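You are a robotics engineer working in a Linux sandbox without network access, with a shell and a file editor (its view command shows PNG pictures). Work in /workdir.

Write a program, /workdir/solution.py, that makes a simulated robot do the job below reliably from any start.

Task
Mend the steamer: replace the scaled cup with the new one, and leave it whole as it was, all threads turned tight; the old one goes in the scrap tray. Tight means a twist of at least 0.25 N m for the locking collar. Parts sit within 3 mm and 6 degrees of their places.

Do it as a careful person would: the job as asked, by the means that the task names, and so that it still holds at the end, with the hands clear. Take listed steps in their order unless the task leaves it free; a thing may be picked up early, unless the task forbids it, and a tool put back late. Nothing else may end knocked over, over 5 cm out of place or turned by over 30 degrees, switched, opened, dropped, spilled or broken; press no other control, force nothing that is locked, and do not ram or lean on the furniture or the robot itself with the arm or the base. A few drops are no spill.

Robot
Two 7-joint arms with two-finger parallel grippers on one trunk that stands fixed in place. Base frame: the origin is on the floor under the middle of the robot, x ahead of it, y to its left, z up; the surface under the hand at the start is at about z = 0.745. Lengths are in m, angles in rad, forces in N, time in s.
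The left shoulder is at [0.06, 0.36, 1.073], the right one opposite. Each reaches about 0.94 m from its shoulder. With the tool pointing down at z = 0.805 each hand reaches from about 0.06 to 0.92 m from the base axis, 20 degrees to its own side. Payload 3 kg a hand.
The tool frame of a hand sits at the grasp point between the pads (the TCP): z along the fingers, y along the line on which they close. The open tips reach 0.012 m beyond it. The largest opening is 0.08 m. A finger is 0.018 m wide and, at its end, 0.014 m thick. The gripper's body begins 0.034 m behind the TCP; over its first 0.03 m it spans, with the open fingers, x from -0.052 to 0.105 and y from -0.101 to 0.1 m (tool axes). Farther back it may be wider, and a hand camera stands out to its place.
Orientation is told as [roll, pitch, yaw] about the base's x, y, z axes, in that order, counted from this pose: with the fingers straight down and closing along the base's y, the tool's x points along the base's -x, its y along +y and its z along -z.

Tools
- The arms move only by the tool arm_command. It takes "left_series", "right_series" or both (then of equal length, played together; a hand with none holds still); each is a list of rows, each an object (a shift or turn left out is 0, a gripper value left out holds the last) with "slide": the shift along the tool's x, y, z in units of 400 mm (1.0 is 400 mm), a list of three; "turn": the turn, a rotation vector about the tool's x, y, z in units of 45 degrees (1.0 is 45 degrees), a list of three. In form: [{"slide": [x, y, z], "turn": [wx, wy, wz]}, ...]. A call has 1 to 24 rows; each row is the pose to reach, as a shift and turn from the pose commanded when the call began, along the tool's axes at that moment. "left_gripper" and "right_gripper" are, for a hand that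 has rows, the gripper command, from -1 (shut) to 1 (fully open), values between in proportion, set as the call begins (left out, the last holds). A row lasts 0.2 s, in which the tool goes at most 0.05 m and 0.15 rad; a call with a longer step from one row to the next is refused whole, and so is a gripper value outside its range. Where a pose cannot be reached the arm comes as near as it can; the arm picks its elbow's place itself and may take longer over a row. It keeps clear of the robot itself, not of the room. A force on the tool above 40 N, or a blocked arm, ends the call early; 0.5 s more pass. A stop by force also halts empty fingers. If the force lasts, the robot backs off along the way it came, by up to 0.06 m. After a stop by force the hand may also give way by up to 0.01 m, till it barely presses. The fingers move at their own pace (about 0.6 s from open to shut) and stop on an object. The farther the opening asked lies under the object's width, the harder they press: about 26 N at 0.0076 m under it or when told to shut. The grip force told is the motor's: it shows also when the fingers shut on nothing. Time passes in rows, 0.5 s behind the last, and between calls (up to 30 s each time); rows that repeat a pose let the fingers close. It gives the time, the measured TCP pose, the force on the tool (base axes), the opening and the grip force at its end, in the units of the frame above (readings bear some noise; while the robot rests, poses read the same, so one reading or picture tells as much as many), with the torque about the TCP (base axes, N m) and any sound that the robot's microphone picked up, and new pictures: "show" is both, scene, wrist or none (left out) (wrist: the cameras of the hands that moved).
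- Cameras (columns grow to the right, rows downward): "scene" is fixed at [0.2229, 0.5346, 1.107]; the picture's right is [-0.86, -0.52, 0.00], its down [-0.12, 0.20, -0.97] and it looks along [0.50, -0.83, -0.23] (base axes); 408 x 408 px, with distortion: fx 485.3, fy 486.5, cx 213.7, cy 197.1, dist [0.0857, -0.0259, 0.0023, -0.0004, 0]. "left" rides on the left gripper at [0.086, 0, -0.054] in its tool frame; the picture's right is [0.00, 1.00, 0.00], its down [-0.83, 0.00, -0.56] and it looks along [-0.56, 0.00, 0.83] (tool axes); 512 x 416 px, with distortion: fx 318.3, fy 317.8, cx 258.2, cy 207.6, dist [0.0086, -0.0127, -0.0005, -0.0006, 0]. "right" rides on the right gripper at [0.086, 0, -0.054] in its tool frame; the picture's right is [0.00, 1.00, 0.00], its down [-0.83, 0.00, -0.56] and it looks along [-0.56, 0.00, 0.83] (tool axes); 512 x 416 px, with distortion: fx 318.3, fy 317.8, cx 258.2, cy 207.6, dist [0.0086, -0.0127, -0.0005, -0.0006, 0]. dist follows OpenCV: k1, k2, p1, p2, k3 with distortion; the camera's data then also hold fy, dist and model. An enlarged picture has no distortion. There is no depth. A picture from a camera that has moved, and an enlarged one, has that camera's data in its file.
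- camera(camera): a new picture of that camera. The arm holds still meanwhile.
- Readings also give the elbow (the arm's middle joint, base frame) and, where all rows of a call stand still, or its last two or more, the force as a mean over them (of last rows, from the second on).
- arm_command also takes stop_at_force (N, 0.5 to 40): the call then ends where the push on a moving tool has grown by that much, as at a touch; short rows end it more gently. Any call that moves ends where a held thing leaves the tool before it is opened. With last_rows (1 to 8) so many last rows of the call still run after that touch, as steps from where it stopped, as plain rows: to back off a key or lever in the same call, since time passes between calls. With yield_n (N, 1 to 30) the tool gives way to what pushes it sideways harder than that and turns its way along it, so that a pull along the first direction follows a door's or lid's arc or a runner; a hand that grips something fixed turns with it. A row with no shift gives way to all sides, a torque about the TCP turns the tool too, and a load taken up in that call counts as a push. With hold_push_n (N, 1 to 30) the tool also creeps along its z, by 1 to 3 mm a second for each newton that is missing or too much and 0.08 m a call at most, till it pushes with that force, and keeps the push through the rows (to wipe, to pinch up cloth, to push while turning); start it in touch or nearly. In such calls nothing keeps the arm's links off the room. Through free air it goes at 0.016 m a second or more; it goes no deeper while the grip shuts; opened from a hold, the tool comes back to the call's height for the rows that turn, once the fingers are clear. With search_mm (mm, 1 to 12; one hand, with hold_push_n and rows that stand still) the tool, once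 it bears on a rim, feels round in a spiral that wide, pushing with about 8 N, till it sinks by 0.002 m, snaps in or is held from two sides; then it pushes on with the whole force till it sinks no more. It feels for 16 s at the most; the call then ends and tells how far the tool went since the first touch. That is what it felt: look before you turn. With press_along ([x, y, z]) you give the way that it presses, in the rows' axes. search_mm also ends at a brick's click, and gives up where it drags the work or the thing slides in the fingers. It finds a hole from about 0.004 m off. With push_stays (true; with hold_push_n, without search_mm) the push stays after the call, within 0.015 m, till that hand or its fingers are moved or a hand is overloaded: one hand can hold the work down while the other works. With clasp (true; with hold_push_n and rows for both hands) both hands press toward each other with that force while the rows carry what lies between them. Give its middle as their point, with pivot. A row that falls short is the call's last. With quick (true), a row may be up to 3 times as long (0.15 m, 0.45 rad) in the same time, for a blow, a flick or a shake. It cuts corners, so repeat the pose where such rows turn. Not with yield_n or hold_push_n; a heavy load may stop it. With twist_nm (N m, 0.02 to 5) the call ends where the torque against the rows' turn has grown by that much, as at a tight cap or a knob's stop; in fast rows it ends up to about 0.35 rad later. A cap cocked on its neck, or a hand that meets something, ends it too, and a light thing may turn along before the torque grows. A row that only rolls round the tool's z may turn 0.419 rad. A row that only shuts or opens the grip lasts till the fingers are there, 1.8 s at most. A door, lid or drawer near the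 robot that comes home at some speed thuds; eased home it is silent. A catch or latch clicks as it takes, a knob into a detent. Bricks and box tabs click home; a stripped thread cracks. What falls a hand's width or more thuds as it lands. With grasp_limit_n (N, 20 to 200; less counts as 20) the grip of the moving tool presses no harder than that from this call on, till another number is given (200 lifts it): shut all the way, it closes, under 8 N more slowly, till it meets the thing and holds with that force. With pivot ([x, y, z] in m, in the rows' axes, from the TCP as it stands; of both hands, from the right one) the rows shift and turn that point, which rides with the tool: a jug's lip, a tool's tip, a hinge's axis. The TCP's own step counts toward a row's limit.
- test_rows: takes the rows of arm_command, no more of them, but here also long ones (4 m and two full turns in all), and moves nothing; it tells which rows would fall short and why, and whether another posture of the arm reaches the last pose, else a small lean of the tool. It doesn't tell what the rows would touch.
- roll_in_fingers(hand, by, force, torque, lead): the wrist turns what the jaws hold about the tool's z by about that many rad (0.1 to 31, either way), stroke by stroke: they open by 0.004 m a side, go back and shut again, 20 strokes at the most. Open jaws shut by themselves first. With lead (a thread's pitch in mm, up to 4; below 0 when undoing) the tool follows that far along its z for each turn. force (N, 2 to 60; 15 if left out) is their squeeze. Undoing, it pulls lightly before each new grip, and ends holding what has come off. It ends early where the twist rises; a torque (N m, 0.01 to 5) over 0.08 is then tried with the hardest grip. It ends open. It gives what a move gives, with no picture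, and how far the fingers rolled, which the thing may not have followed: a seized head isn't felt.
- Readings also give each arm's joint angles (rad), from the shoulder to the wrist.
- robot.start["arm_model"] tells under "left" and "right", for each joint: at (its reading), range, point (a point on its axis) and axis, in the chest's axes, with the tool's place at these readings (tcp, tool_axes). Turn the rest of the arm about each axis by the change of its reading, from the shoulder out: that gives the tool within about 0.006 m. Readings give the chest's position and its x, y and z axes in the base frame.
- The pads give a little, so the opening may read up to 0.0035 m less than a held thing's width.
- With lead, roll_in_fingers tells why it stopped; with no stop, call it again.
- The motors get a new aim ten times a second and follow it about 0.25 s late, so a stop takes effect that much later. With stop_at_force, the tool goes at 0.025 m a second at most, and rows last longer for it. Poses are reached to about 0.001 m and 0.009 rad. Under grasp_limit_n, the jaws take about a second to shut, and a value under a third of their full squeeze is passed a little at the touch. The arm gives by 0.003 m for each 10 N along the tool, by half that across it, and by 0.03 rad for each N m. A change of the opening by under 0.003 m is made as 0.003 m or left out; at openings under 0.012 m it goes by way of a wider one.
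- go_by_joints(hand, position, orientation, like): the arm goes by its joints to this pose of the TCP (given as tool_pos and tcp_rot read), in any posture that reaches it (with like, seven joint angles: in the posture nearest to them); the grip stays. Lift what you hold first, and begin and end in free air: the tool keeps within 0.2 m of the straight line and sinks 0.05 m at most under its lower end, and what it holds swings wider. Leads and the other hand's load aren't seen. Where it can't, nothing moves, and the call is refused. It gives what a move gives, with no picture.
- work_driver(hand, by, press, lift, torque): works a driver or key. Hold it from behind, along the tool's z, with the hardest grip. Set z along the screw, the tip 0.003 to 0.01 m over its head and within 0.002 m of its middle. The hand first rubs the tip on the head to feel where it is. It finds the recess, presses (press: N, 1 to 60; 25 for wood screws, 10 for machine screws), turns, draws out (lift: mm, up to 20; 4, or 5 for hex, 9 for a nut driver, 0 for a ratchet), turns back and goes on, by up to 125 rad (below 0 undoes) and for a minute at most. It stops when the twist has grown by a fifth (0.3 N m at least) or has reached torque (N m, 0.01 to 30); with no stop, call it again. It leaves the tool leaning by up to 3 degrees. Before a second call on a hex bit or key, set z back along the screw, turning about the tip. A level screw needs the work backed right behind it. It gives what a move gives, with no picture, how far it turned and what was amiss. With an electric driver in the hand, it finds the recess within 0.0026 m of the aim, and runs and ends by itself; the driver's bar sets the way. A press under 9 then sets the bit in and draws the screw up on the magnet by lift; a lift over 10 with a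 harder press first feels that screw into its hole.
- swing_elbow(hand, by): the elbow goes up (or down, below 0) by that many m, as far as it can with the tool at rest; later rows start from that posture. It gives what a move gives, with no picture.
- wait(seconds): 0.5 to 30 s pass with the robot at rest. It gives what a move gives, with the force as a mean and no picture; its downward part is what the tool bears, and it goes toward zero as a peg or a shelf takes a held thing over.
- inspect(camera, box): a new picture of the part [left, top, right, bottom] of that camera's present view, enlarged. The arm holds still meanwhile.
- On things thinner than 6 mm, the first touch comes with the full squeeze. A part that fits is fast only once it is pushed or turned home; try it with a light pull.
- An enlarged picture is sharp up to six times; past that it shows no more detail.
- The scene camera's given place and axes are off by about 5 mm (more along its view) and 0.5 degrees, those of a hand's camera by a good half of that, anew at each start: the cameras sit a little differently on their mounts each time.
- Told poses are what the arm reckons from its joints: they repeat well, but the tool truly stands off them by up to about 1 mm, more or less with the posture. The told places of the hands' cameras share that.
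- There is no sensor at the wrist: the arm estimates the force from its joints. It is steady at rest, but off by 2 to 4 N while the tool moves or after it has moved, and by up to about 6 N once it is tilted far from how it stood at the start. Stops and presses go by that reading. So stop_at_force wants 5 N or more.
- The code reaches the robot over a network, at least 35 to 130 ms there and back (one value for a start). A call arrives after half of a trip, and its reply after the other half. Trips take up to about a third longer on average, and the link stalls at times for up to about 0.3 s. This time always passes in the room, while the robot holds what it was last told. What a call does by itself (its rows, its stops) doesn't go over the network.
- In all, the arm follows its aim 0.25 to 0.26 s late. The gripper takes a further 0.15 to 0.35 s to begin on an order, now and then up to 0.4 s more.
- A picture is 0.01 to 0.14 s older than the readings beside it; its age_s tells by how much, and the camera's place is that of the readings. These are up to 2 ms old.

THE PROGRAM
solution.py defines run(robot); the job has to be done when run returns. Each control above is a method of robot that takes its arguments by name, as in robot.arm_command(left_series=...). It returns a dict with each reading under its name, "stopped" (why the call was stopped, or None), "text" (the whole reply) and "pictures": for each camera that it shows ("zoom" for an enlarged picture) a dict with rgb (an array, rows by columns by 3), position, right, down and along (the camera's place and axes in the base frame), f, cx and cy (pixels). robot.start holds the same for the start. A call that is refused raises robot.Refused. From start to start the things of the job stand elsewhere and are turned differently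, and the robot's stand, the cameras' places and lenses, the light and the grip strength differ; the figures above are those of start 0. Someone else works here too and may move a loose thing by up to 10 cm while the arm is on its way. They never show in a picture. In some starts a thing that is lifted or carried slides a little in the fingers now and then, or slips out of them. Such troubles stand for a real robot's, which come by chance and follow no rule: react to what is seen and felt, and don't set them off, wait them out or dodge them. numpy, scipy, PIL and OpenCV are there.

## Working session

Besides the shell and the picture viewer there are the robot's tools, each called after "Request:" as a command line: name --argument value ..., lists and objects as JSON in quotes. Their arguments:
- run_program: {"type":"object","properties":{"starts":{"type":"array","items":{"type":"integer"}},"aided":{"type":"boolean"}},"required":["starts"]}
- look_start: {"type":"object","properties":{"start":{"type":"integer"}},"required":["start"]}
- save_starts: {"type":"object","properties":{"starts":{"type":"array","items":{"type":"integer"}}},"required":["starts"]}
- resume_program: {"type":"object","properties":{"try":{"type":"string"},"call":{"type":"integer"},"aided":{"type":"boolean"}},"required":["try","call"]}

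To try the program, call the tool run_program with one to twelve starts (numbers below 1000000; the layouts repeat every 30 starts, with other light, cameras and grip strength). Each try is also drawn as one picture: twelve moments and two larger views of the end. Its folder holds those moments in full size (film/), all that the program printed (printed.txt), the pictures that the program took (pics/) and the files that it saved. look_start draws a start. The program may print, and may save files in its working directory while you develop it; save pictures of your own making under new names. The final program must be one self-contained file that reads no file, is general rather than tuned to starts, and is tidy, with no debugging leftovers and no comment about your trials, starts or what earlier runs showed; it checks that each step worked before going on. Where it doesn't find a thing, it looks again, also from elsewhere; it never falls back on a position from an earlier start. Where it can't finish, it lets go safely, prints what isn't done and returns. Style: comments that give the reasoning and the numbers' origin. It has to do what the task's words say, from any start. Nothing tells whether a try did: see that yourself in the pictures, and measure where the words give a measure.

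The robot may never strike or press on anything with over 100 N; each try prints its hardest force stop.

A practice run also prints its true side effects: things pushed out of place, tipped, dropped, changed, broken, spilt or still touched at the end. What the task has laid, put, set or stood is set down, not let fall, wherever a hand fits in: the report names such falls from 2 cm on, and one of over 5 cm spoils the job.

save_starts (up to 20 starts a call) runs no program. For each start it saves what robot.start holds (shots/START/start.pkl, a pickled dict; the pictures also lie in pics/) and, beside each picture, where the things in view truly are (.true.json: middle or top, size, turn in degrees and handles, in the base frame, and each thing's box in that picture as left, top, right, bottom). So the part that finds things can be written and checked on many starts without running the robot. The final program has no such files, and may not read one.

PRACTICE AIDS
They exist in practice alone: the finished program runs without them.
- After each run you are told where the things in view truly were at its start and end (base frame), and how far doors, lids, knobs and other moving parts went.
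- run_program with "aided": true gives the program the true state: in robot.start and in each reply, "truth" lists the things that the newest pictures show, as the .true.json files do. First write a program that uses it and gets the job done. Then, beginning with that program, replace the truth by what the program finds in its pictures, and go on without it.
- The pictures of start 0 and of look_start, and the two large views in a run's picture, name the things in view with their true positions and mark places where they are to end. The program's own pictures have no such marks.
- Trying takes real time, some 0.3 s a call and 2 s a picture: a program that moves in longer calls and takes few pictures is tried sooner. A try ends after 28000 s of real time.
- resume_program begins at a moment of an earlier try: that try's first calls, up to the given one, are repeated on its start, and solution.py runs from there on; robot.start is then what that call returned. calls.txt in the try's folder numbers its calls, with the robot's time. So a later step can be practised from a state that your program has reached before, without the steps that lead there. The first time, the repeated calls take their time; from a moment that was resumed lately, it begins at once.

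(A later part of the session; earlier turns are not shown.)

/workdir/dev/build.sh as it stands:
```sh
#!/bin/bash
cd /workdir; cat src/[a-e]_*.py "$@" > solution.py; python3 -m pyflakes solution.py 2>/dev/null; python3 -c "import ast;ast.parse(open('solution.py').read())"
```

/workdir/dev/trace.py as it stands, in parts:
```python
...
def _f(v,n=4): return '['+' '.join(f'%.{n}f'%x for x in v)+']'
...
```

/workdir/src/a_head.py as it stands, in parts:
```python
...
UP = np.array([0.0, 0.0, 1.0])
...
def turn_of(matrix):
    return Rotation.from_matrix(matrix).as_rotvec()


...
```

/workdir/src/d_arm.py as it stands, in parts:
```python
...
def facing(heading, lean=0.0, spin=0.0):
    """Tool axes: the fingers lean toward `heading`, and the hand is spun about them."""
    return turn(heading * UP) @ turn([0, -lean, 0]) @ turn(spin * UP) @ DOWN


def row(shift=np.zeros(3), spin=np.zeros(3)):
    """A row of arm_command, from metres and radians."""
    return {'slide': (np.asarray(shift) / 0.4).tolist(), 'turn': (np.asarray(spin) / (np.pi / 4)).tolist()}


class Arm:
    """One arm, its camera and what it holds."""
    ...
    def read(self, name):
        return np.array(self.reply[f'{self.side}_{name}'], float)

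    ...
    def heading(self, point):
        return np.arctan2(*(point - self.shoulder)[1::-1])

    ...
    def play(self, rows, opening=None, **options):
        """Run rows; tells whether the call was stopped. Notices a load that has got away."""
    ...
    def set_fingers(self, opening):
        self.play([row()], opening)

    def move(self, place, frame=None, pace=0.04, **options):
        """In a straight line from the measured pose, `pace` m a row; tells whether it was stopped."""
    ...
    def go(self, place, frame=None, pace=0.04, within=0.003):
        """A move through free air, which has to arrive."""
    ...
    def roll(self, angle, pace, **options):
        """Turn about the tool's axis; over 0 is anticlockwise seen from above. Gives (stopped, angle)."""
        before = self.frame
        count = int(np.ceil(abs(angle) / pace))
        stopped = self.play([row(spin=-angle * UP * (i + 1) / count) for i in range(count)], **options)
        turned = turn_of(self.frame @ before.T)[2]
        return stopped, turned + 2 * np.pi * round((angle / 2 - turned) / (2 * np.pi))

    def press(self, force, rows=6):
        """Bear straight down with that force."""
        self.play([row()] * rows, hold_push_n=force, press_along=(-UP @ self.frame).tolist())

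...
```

```bash
cd /workdir; cut -c1-230 runs/022_start12/printed.txt | sed 's/ new=.*//' | head -210
```

```text
find the things
#1 1.9 r go<travel<survey [0.3993 -0.2004 1.1501] [0.00 0.00 0.20] F [-1 1 2] Tz 0.01 w 0.08 el -0.38 
#2 3.6 l go<travel<survey [0.4002 0.1994 1.1497] [-0.00 -0.00 -0.20] F [2 0 2] Tz 0.00 w 0.08 el 0.37 
#3 pic left survey<run<run
#4 pic right survey<run<run
       find_tray [ 0.56875 -0.25     0.7575 ]
       find_tray [ 0.57   -0.2625  0.7575]
take off the face hood
#5 10.0 r go<travel<rest [0.3405 -0.3798 1.1428] [0.00 0.00 0.01] F [-0 2 2] Tz 0.12 w 0.08 el -0.38 
#6 12.3 l go<travel<look_at [0.6313 0.0234 1.0046] [0.00 0.00 -0.54] F [2 -0 2] Tz 0.01 w 0.08 el 0.28 
#7 pic left look_at<close_look<seek
       fit 0.72 [0.6564 0.0110 0.7553]
       fit 0.52 [0.6635 0.0090 0.7455]
#8 15.6 l go<travel<look_at [0.6375 -0.0075 1.0080] [0.00 0.00 0.77] F [-1 2 0] Tz -0.07 w 0.08 el 0.25 
#9 pic left look_at<calibrate<use
       fit 0.80 [0.6584 0.0073 0.7550]
#10 18.7 l go<travel<look_at [0.6346 0.0240 1.0083] [0.00 -0.00 -0.53] F [0 1 2] Tz 0.05 w 0.08 el 0.28 
#11 pic left look_at<calibrate<use
       fit 0.74 [0.6557 0.0114 0.7553]
#12 21.8 l go<travel<look_at [0.6630 0.0367 1.0073] [0.00 0.00 -1.83] F [-1 1 1] Tz 0.09 w 0.08 el 0.30 
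#13 pic left look_at<calibrate<use
       fit 0.76 [0.6600 0.0142 0.7553]
#14 24.9 l go<travel<look_at [0.5040 0.1005 1.0282] [-0.00 -0.50 -0.52] F [1 2 0] Tz -0.04 w 0.08 el 0.32 
#15 pic left look_at<calibrate<use
       fit 0.84 [0.6545 0.0119 0.7530]
#16 26.6 l go<travel<look_at [0.5812 0.0532 1.1186] [0.00 -0.00 -0.53] F [-2 1 0] Tz 0.04 w 0.08 el 0.32 
#17 pic left look_at<calibrate<use
       fit 0.88 [0.6547 0.0117 0.7548]
       calibrate 0.80 [0.5 0.3 3.2 10.4 -2.4 1.9] [0.6600 0.0102 0.7539]
#18 28.4 l go<travel<look_at [0.6371 0.0236 1.0063] [0.00 0.00 -0.53] F [1 -0 2] Tz 0.09 w 0.08 el 0.31 
#19 pic left look_at<close_look<seek
       fit 0.80 [0.6602 0.0104 0.7538]
       fit 0.63 [0.6639 0.0098 0.7462]
#20 29.6 l go<travel<approach [0.6372 0.0240 1.0130] [0.00 0.00 -0.53] F [-0 -0 3] Tz -0.02 w 0.08 el 0.31 
#21 33.0 l go<travel<approach [0.5976 0.0466 1.0124] [-0.47 0.00 1.04] F [2 0 0] Tz -0.06 w 0.08 el 0.31 
#22 33.9 l go<travel<approach [0.5978 0.0471 1.0020] [-0.47 -0.01 1.04] F [1 1 -0] Tz -0.14 w 0.08 el 0.31 
#23 35.5 l set_fingers<approach<grasp [0.5978 0.0471 1.0021] [-0.47 -0.01 1.04] F [1 1 -0] Tz -0.15 w 0.0305 el 0.31 
#24 36.4 l go<approach<grasp [0.5979 0.0471 1.0021] [-0.47 0.00 1.05] F [1 1 -1] Tz -0.10 w 0.0305 el 0.31 
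#25 39.2 l approach<grasp<fetch [0.6146 0.0362 0.9621] [-0.47 0.00 1.04] F [1 1 -1] Tz 0.03 w 0.0305 el 0.30 
#26 40.3 l set_fingers<shut_on<grasp [0.6146 0.0365 0.9619] [-0.48 0.00 1.04] F [-0 2 -0] Tz -0.11 w 0.0043 el 0.30 
#27 41.9 l go<lift_off<fetch [0.6153 0.0367 0.9861] [-0.46 -0.01 1.04] F [0 1 -2] Tz -0.11 w 0.0037 el 0.30 heard: pop
#28 pic left lift_off<fetch<take_off
       find_held 0.66 [0.6598 0.0127 0.9107] tilt 3.0  shift [-0.7 2.0 1.8]
       fit 0.89 [0.6600 0.0105 0.7536]
#29 45.1 l go<travel<set_down [0.4080 0.1224 0.9685] [-0.50 0.04 -0.14] F [1 0 1] Tz -0.12 w 0.0037 el 0.30 
#30 46.9 l go<travel<set_down [0.4079 0.1222 0.8438] [-0.50 0.03 -0.14] F [0 1 3] Tz -0.02 w 0.0037 el 0.33 
#31 pic left set_down<take_off<run
       find_held 0.56 [0.4002 0.0694 0.7708] tilt 0.5  shift [-0.5 -0.1 -0.4]
#32 48.0 l go<set_down<take_off [0.4086 0.1234 0.8381] [-0.51 0.04 -0.14] F [0 1 -0] Tz 0.01 w 0.0037 el 0.33 
#33 50.2 l lower<set_down<take_off [0.4093 0.1226 0.8164] [-0.51 0.04 -0.14] F [1 1 2] Tz 0.04 w 0.0037 el 0.34 stopped in row 8 (left hand): force
#34 51.3 l set_fingers<let_go<set_down [0.4094 0.1227 0.8166] [-0.51 0.04 -0.14] F [1 0 1] Tz 0.09 w 0.0297 el 0.34 
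#35 52.9 l go<let_go<set_down [0.4138 0.1456 0.8575] [-0.51 0.04 -0.14] F [0 1 2] Tz 0.01 w 0.0297 el 0.33 
take off the locking collar
#36 55.1 l go<travel<look_at [0.6413 0.0209 0.9636] [0.00 0.00 -0.53] F [2 -0 2] Tz 0.08 w 0.0297 el 0.29 
#37 pic left look_at<close_look<seek
       fit 0.88 [0.6609 0.0104 0.7540]
       fit 0.72 [0.6612 0.0101 0.7495]
#38 59.1 l go<travel<approach [0.6609 0.0102 0.9295] [0.00 -0.01 -2.43] F [0 -1 5] Tz 0.09 w 0.0297 el 0.32 
#39 60.3 l tuck_elbow<travel<approach [0.6608 0.0092 0.9302] [0.00 -0.00 -2.43] F [0 1 -1] Tz 0.09 w 0.0297 el 0.28 left hand out of reach, approached as far as the arm can: row 1
#40 62.0 l set_fingers<approach<grip_collar [0.6609 0.0095 0.9294] [0.00 -0.00 -2.43] F [-1 1 -1] Tz 0.10 w 0.0722 el 0.28 
#41 62.9 l go<approach<grip_collar [0.6612 0.0110 0.9306] [0.00 -0.00 -2.43] F [1 1 -0] Tz 0.22 w 0.0722 el 0.28 
#42 63.9 l go<approach<grip_collar [0.6610 0.0109 0.9302] [0.00 -0.00 -2.43] F [1 1 -1] Tz 0.26 w 0.0722 el 0.28 
#43 64.8 l go<approach<grip_collar [0.6603 0.0099 0.9292] [-0.00 0.01 -2.43] F [0 -0 -0] Tz 0.00 w 0.0722 el 0.28 
#44 67.4 l approach<grip_collar<unscrew [0.6616 0.0104 0.8883] [0.00 -0.00 -2.43] F [-2 0 1] Tz 0.07 w 0.0722 el 0.27 
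#45 69.2 l set_fingers<shut_on<grip_collar [0.6609 0.0109 0.8882] [0.00 -0.00 -2.43] F [-4 2 2] Tz 0.06 w 0.054 el 0.27 
#46 71.0 l press<unscrew<fetch [0.6611 0.0108 0.8881] [0.01 0.00 -2.43] F [-9 6 24] Tz 0.05 w 0.0542 el 0.27 
#47 73.9 l roll<unscrew<fetch [0.6612 0.0109 0.8864] [0.01 -0.01 -1.83] F [-9 8 24] Tz 0.11 w 0.0542 el 0.26 
#48 75.7 l press<unscrew<fetch [0.6611 0.0109 0.8864] [0.01 -0.01 -1.83] F [-0 4 3] Tz 0.11 w 0.0542 el 0.26 
#49 78.4 l roll<unscrew<fetch [0.6619 0.0096 0.8887] [-0.00 0.01 1.38] F [3 -5 1] Tz -0.05 w 0.0542 el 0.19 
#50 80.0 l set_fingers<grip_collar<unscrew [0.6616 0.0100 0.8885] [0.00 0.00 1.38] F [-0 1 3] Tz -0.06 w 0.0722 el 0.20 
#51 82.5 l roll<grip_collar<unscrew [0.6620 0.0107 0.8879] [0.01 -0.01 -2.36] F [0 -1 1] Tz 0.08 w 0.0722 el 0.28 
#52 83.5 l go<grip_collar<unscrew [0.6598 0.0106 0.8898] [-0.00 -0.00 -2.42] F [0 0 1] Tz -0.01 w 0.0722 el 0.28 
#53 84.5 l go<grip_collar<unscrew [0.6615 0.0096 0.8903] [-0.00 -0.00 -2.43] F [-2 0 1] Tz -0.01 w 0.0722 el 0.28 
#54 85.4 l go<grip_collar<unscrew [0.6608 0.0102 0.8896] [0.00 0.01 -2.43] F [1 -0 1] Tz 0.12 w 0.0722 el 0.28 
#55 87.1 l set_fingers<shut_on<grip_collar [0.6614 0.0096 0.8902] [0.00 0.01 -2.43] F [2 -2 2] Tz 0.01 w 0.0535 el 0.28 
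#56 90.2 l roll<unscrew<fetch [0.6627 0.0136 0.8920] [-0.01 -0.01 1.37] F [0 4 7] Tz -0.07 w 0.0535 el 0.20 
#57 91.8 l set_fingers<grip_collar<unscrew [0.6625 0.0136 0.8918] [-0.00 -0.01 1.37] F [0 1 3] Tz 0.01 w 0.0725 el 0.20 
#58 94.3 l roll<grip_collar<unscrew [0.6610 0.0106 0.8907] [0.01 0.01 -2.36] F [-1 -1 1] Tz 0.17 w 0.0725 el 0.28 
#59 95.3 l go<grip_collar<unscrew [0.6605 0.0107 0.8912] [0.00 -0.01 -2.42] F [0 -1 0] Tz 0.13 w 0.0725 el 0.28 
#60 96.2 l go<grip_collar<unscrew [0.6613 0.0099 0.8922] [0.00 0.00 -2.43] F [-1 -1 -0] Tz 0.09 w 0.0725 el 0.28 
#61 97.2 l go<grip_collar<unscrew [0.6602 0.0105 0.8911] [0.00 0.00 -2.43] F [-1 -2 1] Tz 0.05 w 0.0725 el 0.28 
#62 99.0 l set_fingers<shut_on<grip_collar [0.6600 0.0108 0.8914] [-0.00 0.00 -2.43] F [1 -2 0] Tz 0.15 w 0.053 el 0.28 
#63 102.2 l roll<unscrew<fetch [0.6620 0.0136 0.8949] [0.01 -0.01 1.37] F [1 4 1] Tz 0.08 w 0.0527 el 0.20 
#64 104.3 l set_fingers<grip_collar<unscrew [0.6622 0.0154 0.8944] [0.00 -0.00 1.38] F [0 1 0] Tz 0.15 w 0.0717 el 0.21 
#65 106.8 l roll<grip_collar<unscrew [0.6608 0.0097 0.8937] [-0.01 0.00 -2.36] F [-0 0 1] Tz 0.05 w 0.0717 el 0.28 
#66 107.9 l go<grip_collar<unscrew [0.6603 0.0112 0.8930] [0.00 0.00 -2.42] F [1 -1 1] Tz 0.03 w 0.0717 el 0.28 
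#67 108.8 l go<grip_collar<unscrew [0.6613 0.0103 0.8939] [-0.01 0.00 -2.43] F [2 -1 2] Tz 0.07 w 0.0717 el 0.28 
#68 109.8 l go<grip_collar<unscrew [0.6612 0.0104 0.8938] [-0.01 0.00 -2.43] F [1 -1 2] Tz 0.08 w 0.0717 el 0.28 
#69 111.5 l set_fingers<shut_on<grip_collar [0.6604 0.0120 0.8932] [0.00 -0.00 -2.43] F [-2 2 2] Tz 0.07 w 0.054 el 0.28 
#70 114.6 l roll<unscrew<fetch [0.6606 0.0124 0.8949] [0.00 0.00 1.38] F [-2 5 4] Tz 0.04 w 0.054 el 0.21 
#71 117.0 l go<lift_off<fetch [0.6608 0.0109 0.9564] [0.00 0.01 1.38] F [-0 1 2] Tz 0.13 w 0.054 el 0.22 
#72 pic left lift_off<fetch<take_off
       find_held 0.83 [0.6614 0.0114 0.8982] tilt 2.9  shift [-2.8 0.1 -1.7]
       fit 0.84 [0.6608 0.0131 0.7535]
#73 121.2 l go<travel<set_down [0.8023 0.3804 0.9497] [0.01 0.05 0.03] F [-0 1 0] Tz 0.03 w 0.054 el 0.36 
#74 123.0 l go<travel<set_down [0.8022 0.3800 0.8283] [0.01 0.05 0.03] F [-1 -0 1] Tz 0.02 w 0.054 el 0.36 
#75 pic left set_down<take_off<run
       find_held 0.81 [0.8005 0.3793 0.7697] tilt 0.2  shift [-0.3 -0.7 0.4]
#76 124.3 l go<set_down<take_off [0.8020 0.3810 0.8234] [0.01 0.06 0.03] F [1 1 2] Tz -0.02 w 0.054 el 0.36 
#77 126.3 l lower<set_down<take_off [0.8022 0.3808 0.8035] [0.01 0.06 0.03] F [-1 -1 2] Tz 0.05 w 0.054 el 0.36 stopped in row 7 (left hand): force
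#78 127.5 l set_fingers<let_go<set_down [0.8021 0.3808 0.8035] [0.01 0.06 0.03] F [-1 -1 2] Tz 0.05 w 0.072 el 0.36 
#79 128.8 l go<let_go<set_down [0.8049 0.3805 0.8473] [0.01 0.06 0.03] F [0 -1 1] Tz 0.08 w 0.072 el 0.36 
take off the herb basket
#80 131.8 l go<travel<look_at [0.6422 0.0237 0.9557] [-0.00 0.00 -0.52] F [-0 0 2] Tz -0.03 w 0.072 el 0.26 
#81 pic left look_at<close_look<seek
       fit 0.85 [0.6610 0.0125 0.7548]
       fit 0.59 [0.6643 0.0133 0.7469]
#82 133.3 l go<travel<approach [0.6610 0.0130 0.9146] [-0.00 0.00 -0.52] F [-1 -0 0] Tz 0.14 w 0.072 el 0.25 
#83 134.0 l set_fingers<approach<grasp [0.6610 0.0131 0.9148] [-0.00 0.00 -0.52] F [-1 -0 0] Tz 0.11 w 0.072 el 0.25 
#84 134.9 l go<approach<grasp [0.6613 0.0117 0.9145] [-0.00 0.00 -0.52] F [-1 1 -1] Tz -0.01 w 0.072 el 0.25 
#85 135.9 l go<approach<grasp [0.6609 0.0130 0.9147] [0.01 0.00 -0.52] F [0 1 -1] Tz 0.02 w 0.072 el 0.25 
#86 136.8 l go<approach<grasp [0.6604 0.0123 0.9156] [-0.00 0.00 -0.52] F [-0 1 1] Tz -0.05 w 0.072 el 0.25 
#87 139.6 l approach<grasp<fetch [0.6610 0.0124 0.8674] [-0.00 0.00 -0.52] F [0 -1 1] Tz 0.05 w 0.072 el 0.24 
#88 141.3 l set_fingers<shut_on<grasp [0.6610 0.0125 0.8674] [-0.00 0.00 -0.52] F [0 -0 1] Tz 0.05 w 0.051 el 0.24 
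#89 142.8 l go<lift_off<fetch [0.6617 0.0124 0.8950] [-0.00 0.00 -0.52] F [-0 2 0] Tz 0.01 w 0.051 el 0.25 
#90 pic left lift_off<fetch<take_off
       find_held 0.69 [0.6624 0.0114 0.8644] tilt 0.3  shift [-1.1 -0.5 1.0]
       fit 0.85 [0.6609 0.0123 0.7536]
#91 146.5 l go<travel<set_down [0.3687 -0.1582 0.8755] [0.00 0.00 -1.03] F [0 0 0] Tz 0.04 w 0.051 el 0.20 
#92 147.8 l go<travel<set_down [0.3701 -0.1581 0.8001] [0.00 0.00 -1.03] F [-1 1 3] Tz 0.14 w 0.051 el 0.17 
#93 pic left set_down<take_off<run
       find_held 0.75 [0.3707 -0.1593 0.7697] tilt 0.3  shift [-0.3 0.2 -0.2]
#94 149.0 l go<set_down<take_off [0.3696 -0.1592 0.7958] [0.00 0.00 -1.03] F [-1 -0 2] Tz 0.16 w 0.051 el 0.17 
#95 151.0 l lower<set_down<take_off [0.3696 -0.1588 0.7753] [0.00 0.00 -1.03] F [-2 2 1] Tz -0.06 w 0.051 el 0.16 stopped in row 8 (left hand): force
#96 152.6 l set_fingers<let_go<set_down [0.3696 -0.1588 0.7753] [0.00 0.00 -1.03] F [-2 2 1] Tz -0.03 w 0.072 el 0.16 
#97 154.2 l go<let_go<set_down [0.3694 -0.1589 0.8236] [0.00 0.00 -1.03] F [0 1 1] Tz 0.10 w 0.072 el 0.18 
scrap the scaled cup
#98 157.7 l go<travel<rest [0.3395 0.3804 1.1437] [0.00 -0.01 -0.00] F [1 0 1] Tz -0.07 w 0.072 el 0.40 
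#99 161.0 r go<travel<look_at [0.6423 0.0008 0.9401] [0.00 0.00 0.55] F [-1 1 1] Tz 0.15 w 0.08 el -0.25 
#100 pic right look_at<close_look<seek
       fit 0.88 [0.6550 0.0119 0.7527]
       fit 0.61 [0.6597 0.0120 0.7454]
#101 164.1 r go<travel<look_at [0.6609 -0.0070 0.9358] [-0.01 0.00 1.86] F [-1 2 1] Tz 0.12 w 0.08 el -0.28 
#102 pic right look_at<calibrate<use
       fit 0.86 [0.6605 0.0070 0.7527]
#103 167.2 r go<travel<look_at [0.6387 0.0018 0.9367] [0.00 0.00 0.56] F [-1 2 1] Tz 0.13 w 0.08 el -0.25 
#104 pic right look_at<calibrate<use
       fit 0.89 [0.6551 0.0118 0.7525]
#105 170.1 r go<travel<look_at [0.6401 0.0253 0.9359] [-0.00 0.00 -0.74] F [-1 -1 1] Tz 0.01 w 0.08 el -0.22 
#106 pic right look_at<calibrate<use
       fit 0.87 [0.6582 0.0181 0.7524]
#107 173.2 r go<travel<look_at [0.5058 -0.0821 0.9686] [-0.00 -0.50 0.56] F [0 0 2] Tz -0.01 w 0.08 el -0.32 
#108 pic right look_at<calibrate<use
       fit 0.83 [0.6565 0.0123 0.7500]
#109 174.9 r go<travel<look_at [0.5819 -0.0341 1.0594] [0.00 0.00 0.56] F [-3 1 1] Tz 0.04 w 0.08 el -0.28 
#110 pic right look_at<calibrate<use
       fit 0.87 [0.6552 0.0116 0.7537]
       calibrate 0.83 [-2.5 5.4 2.2 -1.2 -2.1 0.4] [0.6608 0.0130 0.7537]
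#111 176.8 r go<travel<look_at [0.6422 0.0016 0.9408] [0.00 0.00 0.55] F [-0 0 1] Tz 0.01 w 0.08 el -0.24 
#112 pic right look_at<close_look<seek
       fit 0.88 [0.6608 0.0131 0.7538]
       fit 0.62 [0.6651 0.0133 0.7469]
#113 178.1 r go<travel<approach [0.6607 0.0135 0.8804] [0.00 -0.00 0.56] F [-1 -0 2] Tz 0.09 w 0.08 el -0.22 
#114 179.3 r set_fingers<approach<grasp [0.6606 0.0134 0.8807] [0.00 -0.00 0.56] F [-1 0 2] Tz 0.10 w 0.072 el -0.23 
#115 180.2 r go<approach<grasp [0.6606 0.0134 0.8807] [0.00 -0.00 0.56] F [-1 0 2] Tz 0.10 w 0.072 el -0.23 
#116 182.2 r approach<grasp<fetch [0.6613 0.0132 0.8523] [0.00 0.01 0.56] F [-2 2 1] Tz 0.20 w 0.072 el -0.22 
#117 183.8 r set_fingers<shut_on<grasp [0.6613 0.0131 0.8526] [-0.01 0.00 0.56] F [-1 1 2] Tz 0.09 w 0.051 el -0.22 
#118 186.0 r go<lift_off<fetch [0.6612 0.0129 0.9053] [-0.01 0.00 0.56] F [-1 1 -1] Tz -0.11 w 0.051 el -0.23 
#119 pic right lift_off<fetch<scrap
       find_held 0.68 [0.6610 0.0126 0.8510] tilt 0.2  shift [-0.1 -0.5 0.5]
       fit 0.86 [0.6607 0.0127 0.7537]
#120 190.4 r go<travel<overviews [0.3206 -0.2630 1.1186] [0.00 0.00 0.00] F [-1 1 1] Tz 0.01 w 0.051 el -0.44 
#121 pic right overviews<see_tray<scrap
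       find_tray None
#122 192.6 r go<travel<overviews [0.4196 -0.1126 1.1205] [0.00 0.00 -0.29] F [-1 0 1] Tz 0.18 w 0.051 el -0.36 
#123 pic right overviews<see_tray<scrap
       find_tray [ 0.575   -0.26125  0.7575 ]
#124 195.9 r go<travel<set_down [0.5757 -0.2617 0.8370] [-0.01 0.01 0.18] F [-1 -1 1] Tz 0.03 w 0.051 el -0.33 
#125 pic right set_down<scrap<run
       find_held 0.77 [0.5748 -0.2621 0.7831] tilt 0.2  shift [0.6 0.0 -0.4]
#126 197.1 r go<set_down<scrap [0.5759 -0.2614 0.8321] [-0.01 0.01 0.18] F [-2 1 0] Tz 0.14 w 0.051 el -0.33 
#127 199.1 r lower<set_down<scrap [0.5765 -0.2611 0.8120] [-0.01 0.01 0.18] F [1 1 2] Tz 0.25 w 0.051 el -0.32 stopped in row 7 (right hand): force
#128 200.3 r set_fingers<let_go<set_down [0.5765 -0.2611 0.8119] [-0.01 0.01 0.18] F [1 1 2] Tz 0.24 w 0.072 el -0.32 
#129 201.4 r go<let_go<set_down [0.5759 -0.2609 0.8417] [-0.01 0.01 0.18] F [-2 1 0] Tz 0.08 w 0.072 el -0.33 
put on the new cup
#130 204.0 r go<travel<rest [0.3385 -0.3812 1.1409] [0.01 -0.01 0.01] F [-1 1 1] Tz 0.17 w 0.072 el -0.37 
#131 206.5 l go<travel<look_at [0.6244 0.2726 0.8860] [0.00 0.00 -0.16] F [-2 0 3] Tz 0.06 w 0.072 el 0.32 
#132 pic left look_at<close_look<seek
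       fit 0.83 [0.6352 0.2720 0.7537]
       fit 0.61 [0.6400 0.2697 0.7455]
#133 207.8 l go<travel<approach [0.6356 0.2723 0.8361] [0.00 -0.00 -0.15] F [3 -2 0] Tz 0.16 w 0.072 el 0.31 
#134 208.6 l set_fingers<approach<grasp [0.6356 0.2724 0.8361] [0.00 -0.00 -0.15] F [2 -2 0] Tz 0.18 w 0.072 el 0.31 
#135 209.5 l go<approach<grasp [0.6347 0.2711 0.8352] [-0.00 0.00 -0.14] F [2 -2 1] Tz 0.14 w 0.072 el 0.32 
#136 210.5 l go<approach<grasp [0.6354 0.2724 0.8364] [-0.00 0.00 -0.15] F [1 -1 1] Tz 0.09 w 0.072 el 0.32 
#137 211.4 l go<approach<grasp [0.6354 0.2721 0.8352] [0.00 -0.00 -0.15] F [-1 0 2] Tz -0.01 w 0.072 el 0.32 
#138 213.0 l approach<grasp<fetch [0.6358 0.2724 0.8205] [0.00 0.00 -0.15] F [1 -0 3] Tz 0.02 w 0.072 el 0.31 stopped in row 5 (left hand): force
Not done: put on the new cup - the fingers met something on their way to the new cup
```

View /workdir/runs/022_start12/film.png

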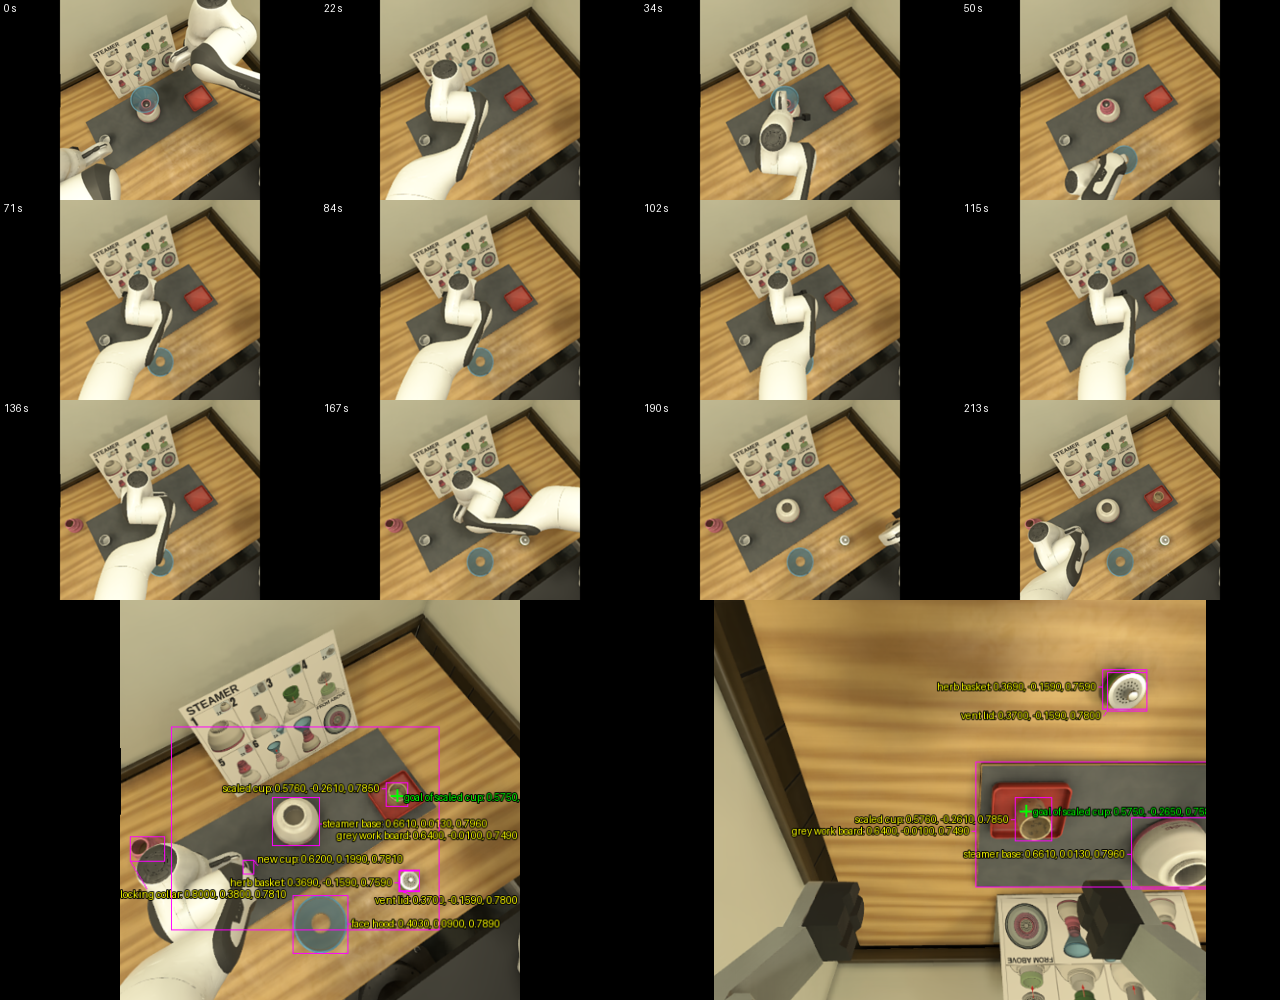

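```bash
cd /workdir; cat > dev/x1.py <<'E'

def run(robot):
    rng=np.random.default_rng(1)
    for side,p0 in (('left',[0.66,0.05,1.05]),('right',[0.76,-0.09,1.05])):
        arm=Arm(robot,side); other=Arm(robot,'right' if side=='left' else 'left')
        p0=np.array(p0); fr=facing(arm.heading(p0))
        if side=='left': other.go(np.array([0.34,-0.38,1.14]),facing(0))
        else: other.reply=robot.wait(seconds=0.5); other.go(np.array([0.34,0.38,1.14]),facing(0)); arm.reply=other.reply
        for mode in ('full','pos','pos.6','posx3'):
            E=[]
            for k in range(4):
                p=p0+rng.uniform(-0.01,0.01,3)
                arm.move(p+0.02*UP,fr); arm.move(p,fr,0.005)
                errs=[(arm.place-p)]
                for i in range(4):
                    d=(p-arm.place)@arm.frame
                    if mode=='full': arm.move(p,fr)
                    elif mode=='pos': arm.play([row(d)]*2)
                    elif mode=='pos.6': arm.play([row(0.6*d)]*2)
                    else: arm.play([row(d)]*6)
                    errs.append(arm.place-p)
                print(side,mode,' '.join(_f(e[:2]*1e3,1) for e in errs),_f(turn_of(fr.T@arm.frame)*1e3,0))
E
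dev/build.sh dev/trace.py dev/x1.py
```

```text
(no output)
```

Request:
run_program --starts '[12]'

```text
start 12: the program ran to its end; ended at 243 s after 195 calls; force stops 0; side effects: none; picture: runs/023_start12/film.png
truly, at the start (base frame, m): new cup middle [0.635, 0.272, 0.781], turned -37.0 degrees; vent lid middle [0.66, 0.01, 0.872], turned -90.0 degrees; locking collar middle [0.66, 0.01, 0.866], turned -90.0 degrees; face hood middle [0.66, 0.01, 0.935], turned -90.0 degrees; scrap top [0.575, -0.265, 0.758], turned -90.0 degrees; scrap tray middle [0.575, -0.265, 0.765], turned -90.0 degrees; steamer base middle [0.66, 0.01, 0.796], turned -90.0 degrees; leaflet middle [0.915, -0.09, 0.878], turned -89.0 degrees; grey work board middle [0.64, -0.01, 0.749], turned -90.0 degrees
truly, at the end (base frame, m): new cup middle [0.635, 0.272, 0.781], turned -37.0 degrees; vent lid middle [0.66, 0.01, 0.872], turned -90.0 degrees; locking collar middle [0.66, 0.01, 0.866], turned -90.0 degrees; face hood middle [0.66, 0.01, 0.935], turned -90.0 degrees; scrap top [0.575, -0.265, 0.758], turned -90.0 degrees; leaflet middle [0.915, -0.09, 0.878], turned -89.0 degrees; steamer base middle [0.66, 0.01, 0.796], turned -90.0 degrees; grey work board middle [0.64, -0.01, 0.749], turned -90.0 degrees; scrap tray middle [0.575, -0.265, 0.765], turned -90.0 degrees
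left full [0.4 -0.1] [-0.0 -0.2] [-0.0 -0.2] [0.3 0.5] [-0.0 -0.0] [4 -0 -4]
left full [0.1 -0.1] [0.2 -0.3] [0.3 -0.1] [-0.7 0.1] [0.1 0.1] [-5 0 -6]
left full [-0.1 0.1] [-0.1 0.1] [0.4 -0.5] [-0.4 0.0] [-0.3 0.2] [2 -2 1]
left full [0.6 0.2] [-0.8 -0.4] [0.4 0.3] [-0.7 -0.6] [-0.1 0.6] [2 0 1]
left pos [0.7 -0.1] [-0.4 0.4] [-0.4 0.4] [0.4 -0.4] [0.6 -0.4] [2 -1 1]
left pos [0.0 -0.5] [0.0 -0.5] [0.5 0.3] [-0.9 0.2] [0.3 0.2] [2 3 -6]
left pos [0.5 0.4] [0.1 -0.5] [0.1 0.5] [-0.6 -0.2] [-0.4 0.1] [-4 0 -4]
left pos [0.4 0.4] [-0.8 0.2] [-0.0 -0.4] [0.4 0.6] [-0.2 -0.2] [5 0 6]
left pos.6 [-0.2 -0.1] [-0.2 -0.1] [0.7 -0.1] [0.7 -0.1] [0.2 0.4] [5 1 -2]
left pos.6 [0.6 -0.0] [0.4 -0.0] [0.4 -0.0] [-0.5 0.9] [-0.2 -0.8] [5 3 -2]
left pos.6 [-0.2 0.5] [-0.2 0.5] [0.7 -0.3] [-0.1 -0.0] [-0.0 -0.3] [-4 2 -2]
left pos.6 [-0.1 0.6] [-0.1 0.5] [0.7 -0.1] [-0.2 0.7] [-0.0 -0.1] [-4 2 7]
left posx3 [-0.1 -0.1] [-0.1 0.0] [-0.1 0.0] [-0.1 0.0] [-0.1 0.0] [3 -2 -2]
left posx3 [-0.4 0.1] [0.5 -0.1] [0.5 -0.1] [-0.5 0.5] [-0.2 -0.1] [3 2 8]
left posx3 [0.1 -0.5] [0.3 0.4] [-0.4 -0.6] [-0.5 0.8] [0.3 0.2] [-5 0 -2]
left posx3 [0.0 -0.4] [-0.1 -0.4] [0.6 0.6] [0.2 -0.4] [-0.6 0.2] [-5 4 -2]
right full [-0.4 0.4] [-0.3 -0.4] [0.5 0.4] [0.2 -0.6] [-0.6 0.0] [-0 -2 -4]
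right full [0.1 0.1] [-0.0 0.2] [-0.1 0.2] [-0.0 0.1] [0.3 -0.1] [-5 2 0]
right full [0.3 -0.2] [-0.1 0.2] [-0.0 0.2] [1.1 -0.4] [-0.4 -0.0] [-5 4 0]
right full [-0.1 -0.4] [-0.2 -0.3] [0.4 0.8] [-0.3 -0.2] [0.2 0.8] [2 -2 2]
right pos [0.7 1.0] [-0.4 -0.6] [0.0 0.3] [-0.2 -0.5] [0.2 0.5] [-0 6 0]
right pos [-0.5 -0.6] [0.7 -0.0] [0.0 0.5] [-0.7 -0.7] [-0.1 0.3] [2 -5 0]
right pos [-0.0 -0.1] [0.1 -0.1] [-0.2 -0.2] [-0.4 0.1] [0.8 -0.8] [-0 3 0]
right pos [-0.2 0.4] [0.1 -0.9] [-0.5 0.7] [0.6 -0.1] [0.5 0.2] [-6 -5 -2]
right pos.6 [0.0 0.0] [0.0 0.1] [0.0 0.1] [0.0 0.0] [0.2 -0.2] [0 2 -2]
right pos.6 [0.1 0.1] [0.1 0.1] [0.1 0.1] [0.1 0.1] [0.1 0.1] [0 4 -2]
right pos.6 [0.6 -0.0] [0.6 -0.0] [0.4 -0.3] [-0.5 0.5] [0.5 -0.1] [-0 2 0]
right pos.6 [-0.1 0.0] [-0.1 0.1] [0.1 0.4] [-0.1 0.4] [-0.1 0.4] [-0 2 0]
right posx3 [-0.0 0.6] [-0.0 0.3] [-0.0 0.3] [0.1 -1.1] [-0.3 0.1] [-0 -2 -2]
right posx3 [0.6 -0.2] [-0.2 0.2] [-0.4 0.5] [0.8 -0.1] [-0.7 -0.3] [-0 -2 -2]
right posx3 [0.8 0.3] [0.5 0.0] [-0.6 0.6] [-0.0 -0.9] [0.6 0.0] [-2 4 3]
right posx3 [-0.1 0.1] [-0.2 0.1] [-0.2 0.1] [0.1 0.1] [0.1 0.2] [-2 -2 5]
```

```bash
cd /workdir; cat > dev/x2.py <<'E'

def run(robot):
    arm=Arm(robot,'left')
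    def show(tag): print(tag,_f(arm.place),_f(arm.read('tcp_rot'),3),_f(arm.read('force'),1),_f(arm.read('joint angles'),2),[l for l in arm.reply['text'].split('\n') if 'reach' in l or 'short' in l])
    show('start')
    arm.set_fingers(0.072); show('open')
    for k in range(2):
        arm.roll(3.8,0.3); show('free+')
        arm.play([row()]*5); show('  rest')
        arm.roll(-3.8,0.4); show('free-')
    for k in range(2):
        arm.set_fingers(0.0); show('shut')
        arm.roll(3.8,0.3,**({} if k else dict(hold_push_n=2))); show('grip+')
        arm.set_fingers(0.072); show('open')
        arm.play([row()]*5); show('  rest')
        arm.roll(-3.8,0.4); show('free-')
        o=robot.camera(camera='left'); print([(t['name'],t['centre'],t['yaw']) for t in o['truth'] if 'base' in t['name'] or 'collar' in t['name']])
E
dev/build.sh dev/trace.py dev/x2.py; sed -n 50,60p runs/022_start12/calls.txt | cut -c1-150; grep -o 'base=[^ ]* [^ ]* [^ ]*' runs/022_start12/printed.txt | uniq -c
```

```text
50 80.0 s arm_command
51 82.5 s arm_command
52 83.5 s arm_command
53 84.5 s arm_command
54 85.4 s arm_command
55 87.1 s arm_command
56 90.2 s arm_command
57 91.8 s arm_command
58 94.3 s arm_command
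59 95.3 s arm_command
60 96.2 s arm_command
      7 base=[0.660 0.010 0.796]y-90
      3 base=[0.660 0.011 0.796]y-91
     16 base=[0.661 0.013 0.796]y-79
```

Request:
resume_program --try "022_start12" --call 54 --aided true

```text
start 12: the program ran to its end; ended at 122 s after 19 calls; force stops 0; side effects: none; picture: runs/024_start12/film.png
truly, at the start (base frame, m): new cup middle [0.635, 0.272, 0.781], turned -37.0 degrees; vent lid middle [0.66, 0.01, 0.872], turned -90.0 degrees; locking collar middle [0.66, 0.01, 0.866], turned -90.0 degrees; face hood middle [0.66, 0.01, 0.935], turned -90.0 degrees; scrap top [0.575, -0.265, 0.758], turned -90.0 degrees; scrap tray middle [0.575, -0.265, 0.765], turned -90.0 degrees; steamer base middle [0.66, 0.01, 0.796], turned -90.0 degrees; leaflet middle [0.915, -0.09, 0.878], turned -89.0 degrees; grey work board middle [0.64, -0.01, 0.749], turned -90.0 degrees
truly, at the end (base frame, m): new cup middle [0.635, 0.272, 0.781], turned -37.0 degrees; locking collar middle [0.662, 0.013, 0.871], turned -159.0 degrees; face hood middle [0.403, 0.09, 0.789], turned -161.0 degrees; scrap top [0.575, -0.265, 0.758], turned -90.0 degrees; steamer base middle [0.662, 0.013, 0.796], turned -83.0 degrees; grey work board middle [0.64, -0.01, 0.749], turned -90.0 degrees; leaflet middle [0.915, -0.09, 0.878], turned -89.0 degrees; scrap tray middle [0.575, -0.265, 0.765], turned -90.0 degrees
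start [0.6609 0.0100 0.8895] [0.002 0.009 -2.428] [0.9 -0.1 1.2] [0.20 0.69 0.39 1.60 -0.33 0.91 -1.71] []
open [0.6609 0.0100 0.8897] [0.002 0.009 -2.428] [1.0 -0.1 1.0] [0.20 0.69 0.39 1.60 -0.33 0.91 -1.71] []
free+ [0.6609 0.0105 0.8895] [-0.005 0.000 1.375] [0.4 1.6 2.9] [0.78 0.67 -0.30 1.60 0.23 0.90 1.77] []
  rest [0.6609 0.0105 0.8895] [-0.007 0.000 1.370] [-0.1 1.3 2.0] [0.78 0.67 -0.30 1.61 0.23 0.90 1.76] []
free- [0.6603 0.0105 0.8896] [0.003 0.007 -2.435] [-1.3 0.7 2.3] [0.20 0.69 0.40 1.60 -0.33 0.91 -1.72] []
free+ [0.6610 0.0114 0.8897] [-0.005 -0.004 1.377] [0.5 0.0 2.3] [0.77 0.67 -0.29 1.60 0.22 0.90 1.77] []
  rest [0.6606 0.0108 0.8897] [-0.005 -0.004 1.368] [0.6 -0.4 2.5] [0.77 0.67 -0.29 1.60 0.22 0.90 1.77] []
free- [0.6605 0.0099 0.8896] [0.005 0.009 -2.442] [1.0 1.0 1.9] [0.21 0.69 0.38 1.60 -0.31 0.91 -1.73] []
shut [0.6613 0.0097 0.8899] [0.004 0.010 -2.433] [2.9 -2.8 1.4] [0.21 0.69 0.38 1.60 -0.31 0.91 -1.72] []
grip+ [0.6623 0.0127 0.8915] [-0.003 -0.008 1.374] [3.1 4.9 2.9] [0.76 0.67 -0.28 1.60 0.21 0.91 1.78] []
open [0.6622 0.0126 0.8913] [-0.002 -0.007 1.372] [0.1 -0.8 -0.5] [0.76 0.67 -0.28 1.60 0.21 0.91 1.78] []
  rest [0.6623 0.0127 0.8913] [-0.002 -0.007 1.372] [-0.1 -0.9 -0.5] [0.76 0.67 -0.28 1.60 0.21 0.91 1.78] []
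free- [0.6606 0.0109 0.8905] [-0.002 0.010 -2.431] [-0.7 -0.4 3.6] [0.19 0.69 0.41 1.60 -0.34 0.92 -1.71] []
[('locking collar', [0.662, 0.012, 0.869], -16.0), ('steamer base', [0.662, 0.012, 0.796], -84.0)]
shut [0.6603 0.0107 0.8907] [0.002 0.004 -2.429] [-0.4 -0.7 0.6] [0.18 0.69 0.42 1.60 -0.34 0.92 -1.71] []
grip+ [0.6622 0.0131 0.8931] [-0.005 -0.009 1.377] [4.1 6.9 6.5] [0.76 0.67 -0.28 1.60 0.21 0.91 1.78] []
open [0.6619 0.0141 0.8927] [-0.007 -0.005 1.386] [-0.5 -0.2 1.0] [0.76 0.66 -0.28 1.61 0.21 0.90 1.79] []
  rest [0.6619 0.0142 0.8926] [-0.007 -0.007 1.384] [-0.5 -0.3 0.9] [0.76 0.66 -0.28 1.61 0.21 0.90 1.79] []
free- [0.6606 0.0105 0.8904] [0.003 0.005 -2.440] [-0.9 -0.2 1.5] [0.18 0.69 0.42 1.60 -0.34 0.92 -1.72] []
[('locking collar', [0.662, 0.013, 0.871], -159.0), ('steamer base', [0.662, 0.013, 0.796], -83.0)]
```

```bash
cd /workdir; cat > dev/x2.py <<'E'

def run(robot):
    arm=Arm(robot,'left')
    def show(tag): print(tag,_f(arm.place),_f(arm.read('tcp_rot'),3),_f(arm.read('force'),1),_f(arm.read('torque'),2),arm.width)
    def truth():
        o=robot.camera(camera='left'); print('   ',[(t['name'][-6:],t['centre'],t['yaw']) for t in o['truth'] if 'base' in t['name'] or 'collar' in t['name']])
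    truth(); p=arm.place; fr=arm.frame
    for push,pace,sg in ((10,0.16,1),(10,0.16,-1),(20,0.16,1),(20,0.16,-1),(10,0.3,1),(10,0.3,-1),(3,0.16,1),(3,0.16,-1)):
        arm.set_fingers(0.0)
        arm.press(push)
        arm.roll(3.8*sg,pace,hold_push_n=push); show(f'grip {push} {pace} {sg}')
        arm.press(1)
        arm.set_fingers(0.072); show('  open')
        truth()
E
dev/build.sh dev/trace.py dev/x2.py
```

```text
(no output)
```

Request:
resume_program --try "022_start12" --call 54 --aided true

```text
start 12: the program ran to its end; ended at 176 s after 49 calls; force stops 0; side effects: none; picture: runs/025_start12/film.png
truly, at the start (base frame, m): new cup middle [0.635, 0.272, 0.781], turned -37.0 degrees; vent lid middle [0.66, 0.01, 0.872], turned -90.0 degrees; locking collar middle [0.66, 0.01, 0.866], turned -90.0 degrees; face hood middle [0.66, 0.01, 0.935], turned -90.0 degrees; scrap top [0.575, -0.265, 0.758], turned -90.0 degrees; scrap tray middle [0.575, -0.265, 0.765], turned -90.0 degrees; steamer base middle [0.66, 0.01, 0.796], turned -90.0 degrees; leaflet middle [0.915, -0.09, 0.878], turned -89.0 degrees; grey work board middle [0.64, -0.01, 0.749], turned -90.0 degrees
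truly, at the end (base frame, m): new cup middle [0.635, 0.272, 0.781], turned -37.0 degrees; locking collar middle [0.662, 0.01, 0.867], turned 131.0 degrees; face hood middle [0.403, 0.09, 0.789], turned -161.0 degrees; scrap top [0.575, -0.265, 0.758], turned -90.0 degrees; steamer base middle [0.662, 0.01, 0.796], turned -86.0 degrees; grey work board middle [0.64, -0.01, 0.749], turned -90.0 degrees; leaflet middle [0.915, -0.09, 0.878], turned -89.0 degrees; scrap tray middle [0.575, -0.265, 0.765], turned -90.0 degrees
    [('collar', [0.663, 0.009, 0.867], 126.0), ('r base', [0.663, 0.009, 0.796], -87.0)]
grip 10 0.16 1 [0.6624 0.0105 0.8913] [-0.007 0.000 1.370] [4.4 -0.6 9.7] [0.20 0.24 -0.15] 0.0532
  open [0.6623 0.0106 0.8913] [-0.005 0.000 1.372] [0.5 -0.5 0.9] [0.16 -0.10 -0.12] 0.0722
    [('collar', [0.662, 0.01, 0.869], -15.0), ('r base', [0.662, 0.01, 0.796], -87.0)]
grip 10 0.16 -1 [0.6620 0.0093 0.8889] [0.003 0.006 -2.424] [-5.8 0.6 10.0] [0.19 0.03 0.18] 0.053
  open [0.6624 0.0106 0.8894] [0.004 0.005 -2.433] [-1.2 0.4 1.9] [0.16 -0.20 0.09] 0.072
    [('collar', [0.662, 0.01, 0.867], 128.0), ('r base', [0.662, 0.01, 0.796], -87.0)]
grip 20 0.16 1 [0.6627 0.0092 0.8907] [-0.004 -0.003 1.363] [-4.8 3.3 18.5] [0.04 0.08 -0.02] 0.0527
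  open [0.6620 0.0106 0.8908] [-0.004 -0.004 1.368] [2.1 1.6 0.7] [0.02 0.15 -0.01] 0.0717
    [('collar', [0.662, 0.009, 0.869], -13.0), ('r base', [0.662, 0.009, 0.796], -87.0)]
grip 20 0.16 -1 [0.6622 0.0088 0.8890] [0.001 0.003 -2.426] [-4.0 2.3 20.1] [0.15 0.14 0.13] 0.0527
  open [0.6621 0.0108 0.8915] [0.003 0.006 -2.429] [0.9 0.8 0.1] [-0.12 -0.06 0.01] 0.0717
    [('collar', [0.662, 0.01, 0.867], 130.0), ('r base', [0.662, 0.01, 0.796], -87.0)]
grip 10 0.3 1 [0.6625 0.0093 0.8933] [0.000 -0.002 1.374] [-0.6 -0.2 10.9] [0.24 0.27 -0.02] 0.0527
  open [0.6621 0.0110 0.8920] [0.000 -0.002 1.374] [0.6 1.1 1.4] [0.12 0.23 0.04] 0.0717
    [('collar', [0.662, 0.01, 0.869], -12.0), ('r base', [0.662, 0.01, 0.796], -87.0)]
grip 10 0.3 -1 [0.6615 0.0090 0.8898] [0.001 -0.002 -2.428] [-3.3 0.0 7.3] [-0.04 0.21 -0.05] 0.0527
  open [0.6621 0.0100 0.8890] [0.003 0.007 -2.426] [1.9 1.8 0.0] [-0.06 0.16 -0.05] 0.0717
    [('collar', [0.662, 0.01, 0.867], 130.0), ('r base', [0.662, 0.01, 0.796], -87.0)]
grip 3 0.16 1 [0.6625 0.0105 0.8908] [0.002 -0.002 1.375] [0.9 0.2 2.0] [-0.13 0.32 0.04] 0.0527
  open [0.6621 0.0105 0.8910] [-0.007 0.002 1.372] [-0.5 0.0 1.2] [0.17 -0.03 0.07] 0.0717
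    [('collar', [0.662, 0.01, 0.869], -12.0), ('r base', [0.662, 0.01, 0.796], -86.0)]
grip 3 0.16 -1 [0.6622 0.0104 0.8893] [-0.002 0.000 -2.431] [0.0 1.0 1.8] [0.19 0.21 0.10] 0.0527
  open [0.6621 0.0103 0.8906] [0.000 0.005 -2.428] [-0.8 -0.5 2.2] [0.15 -0.15 -0.04] 0.0717
    [('collar', [0.662, 0.01, 0.867], 131.0), ('r base', [0.662, 0.01, 0.796], -86.0)]
```

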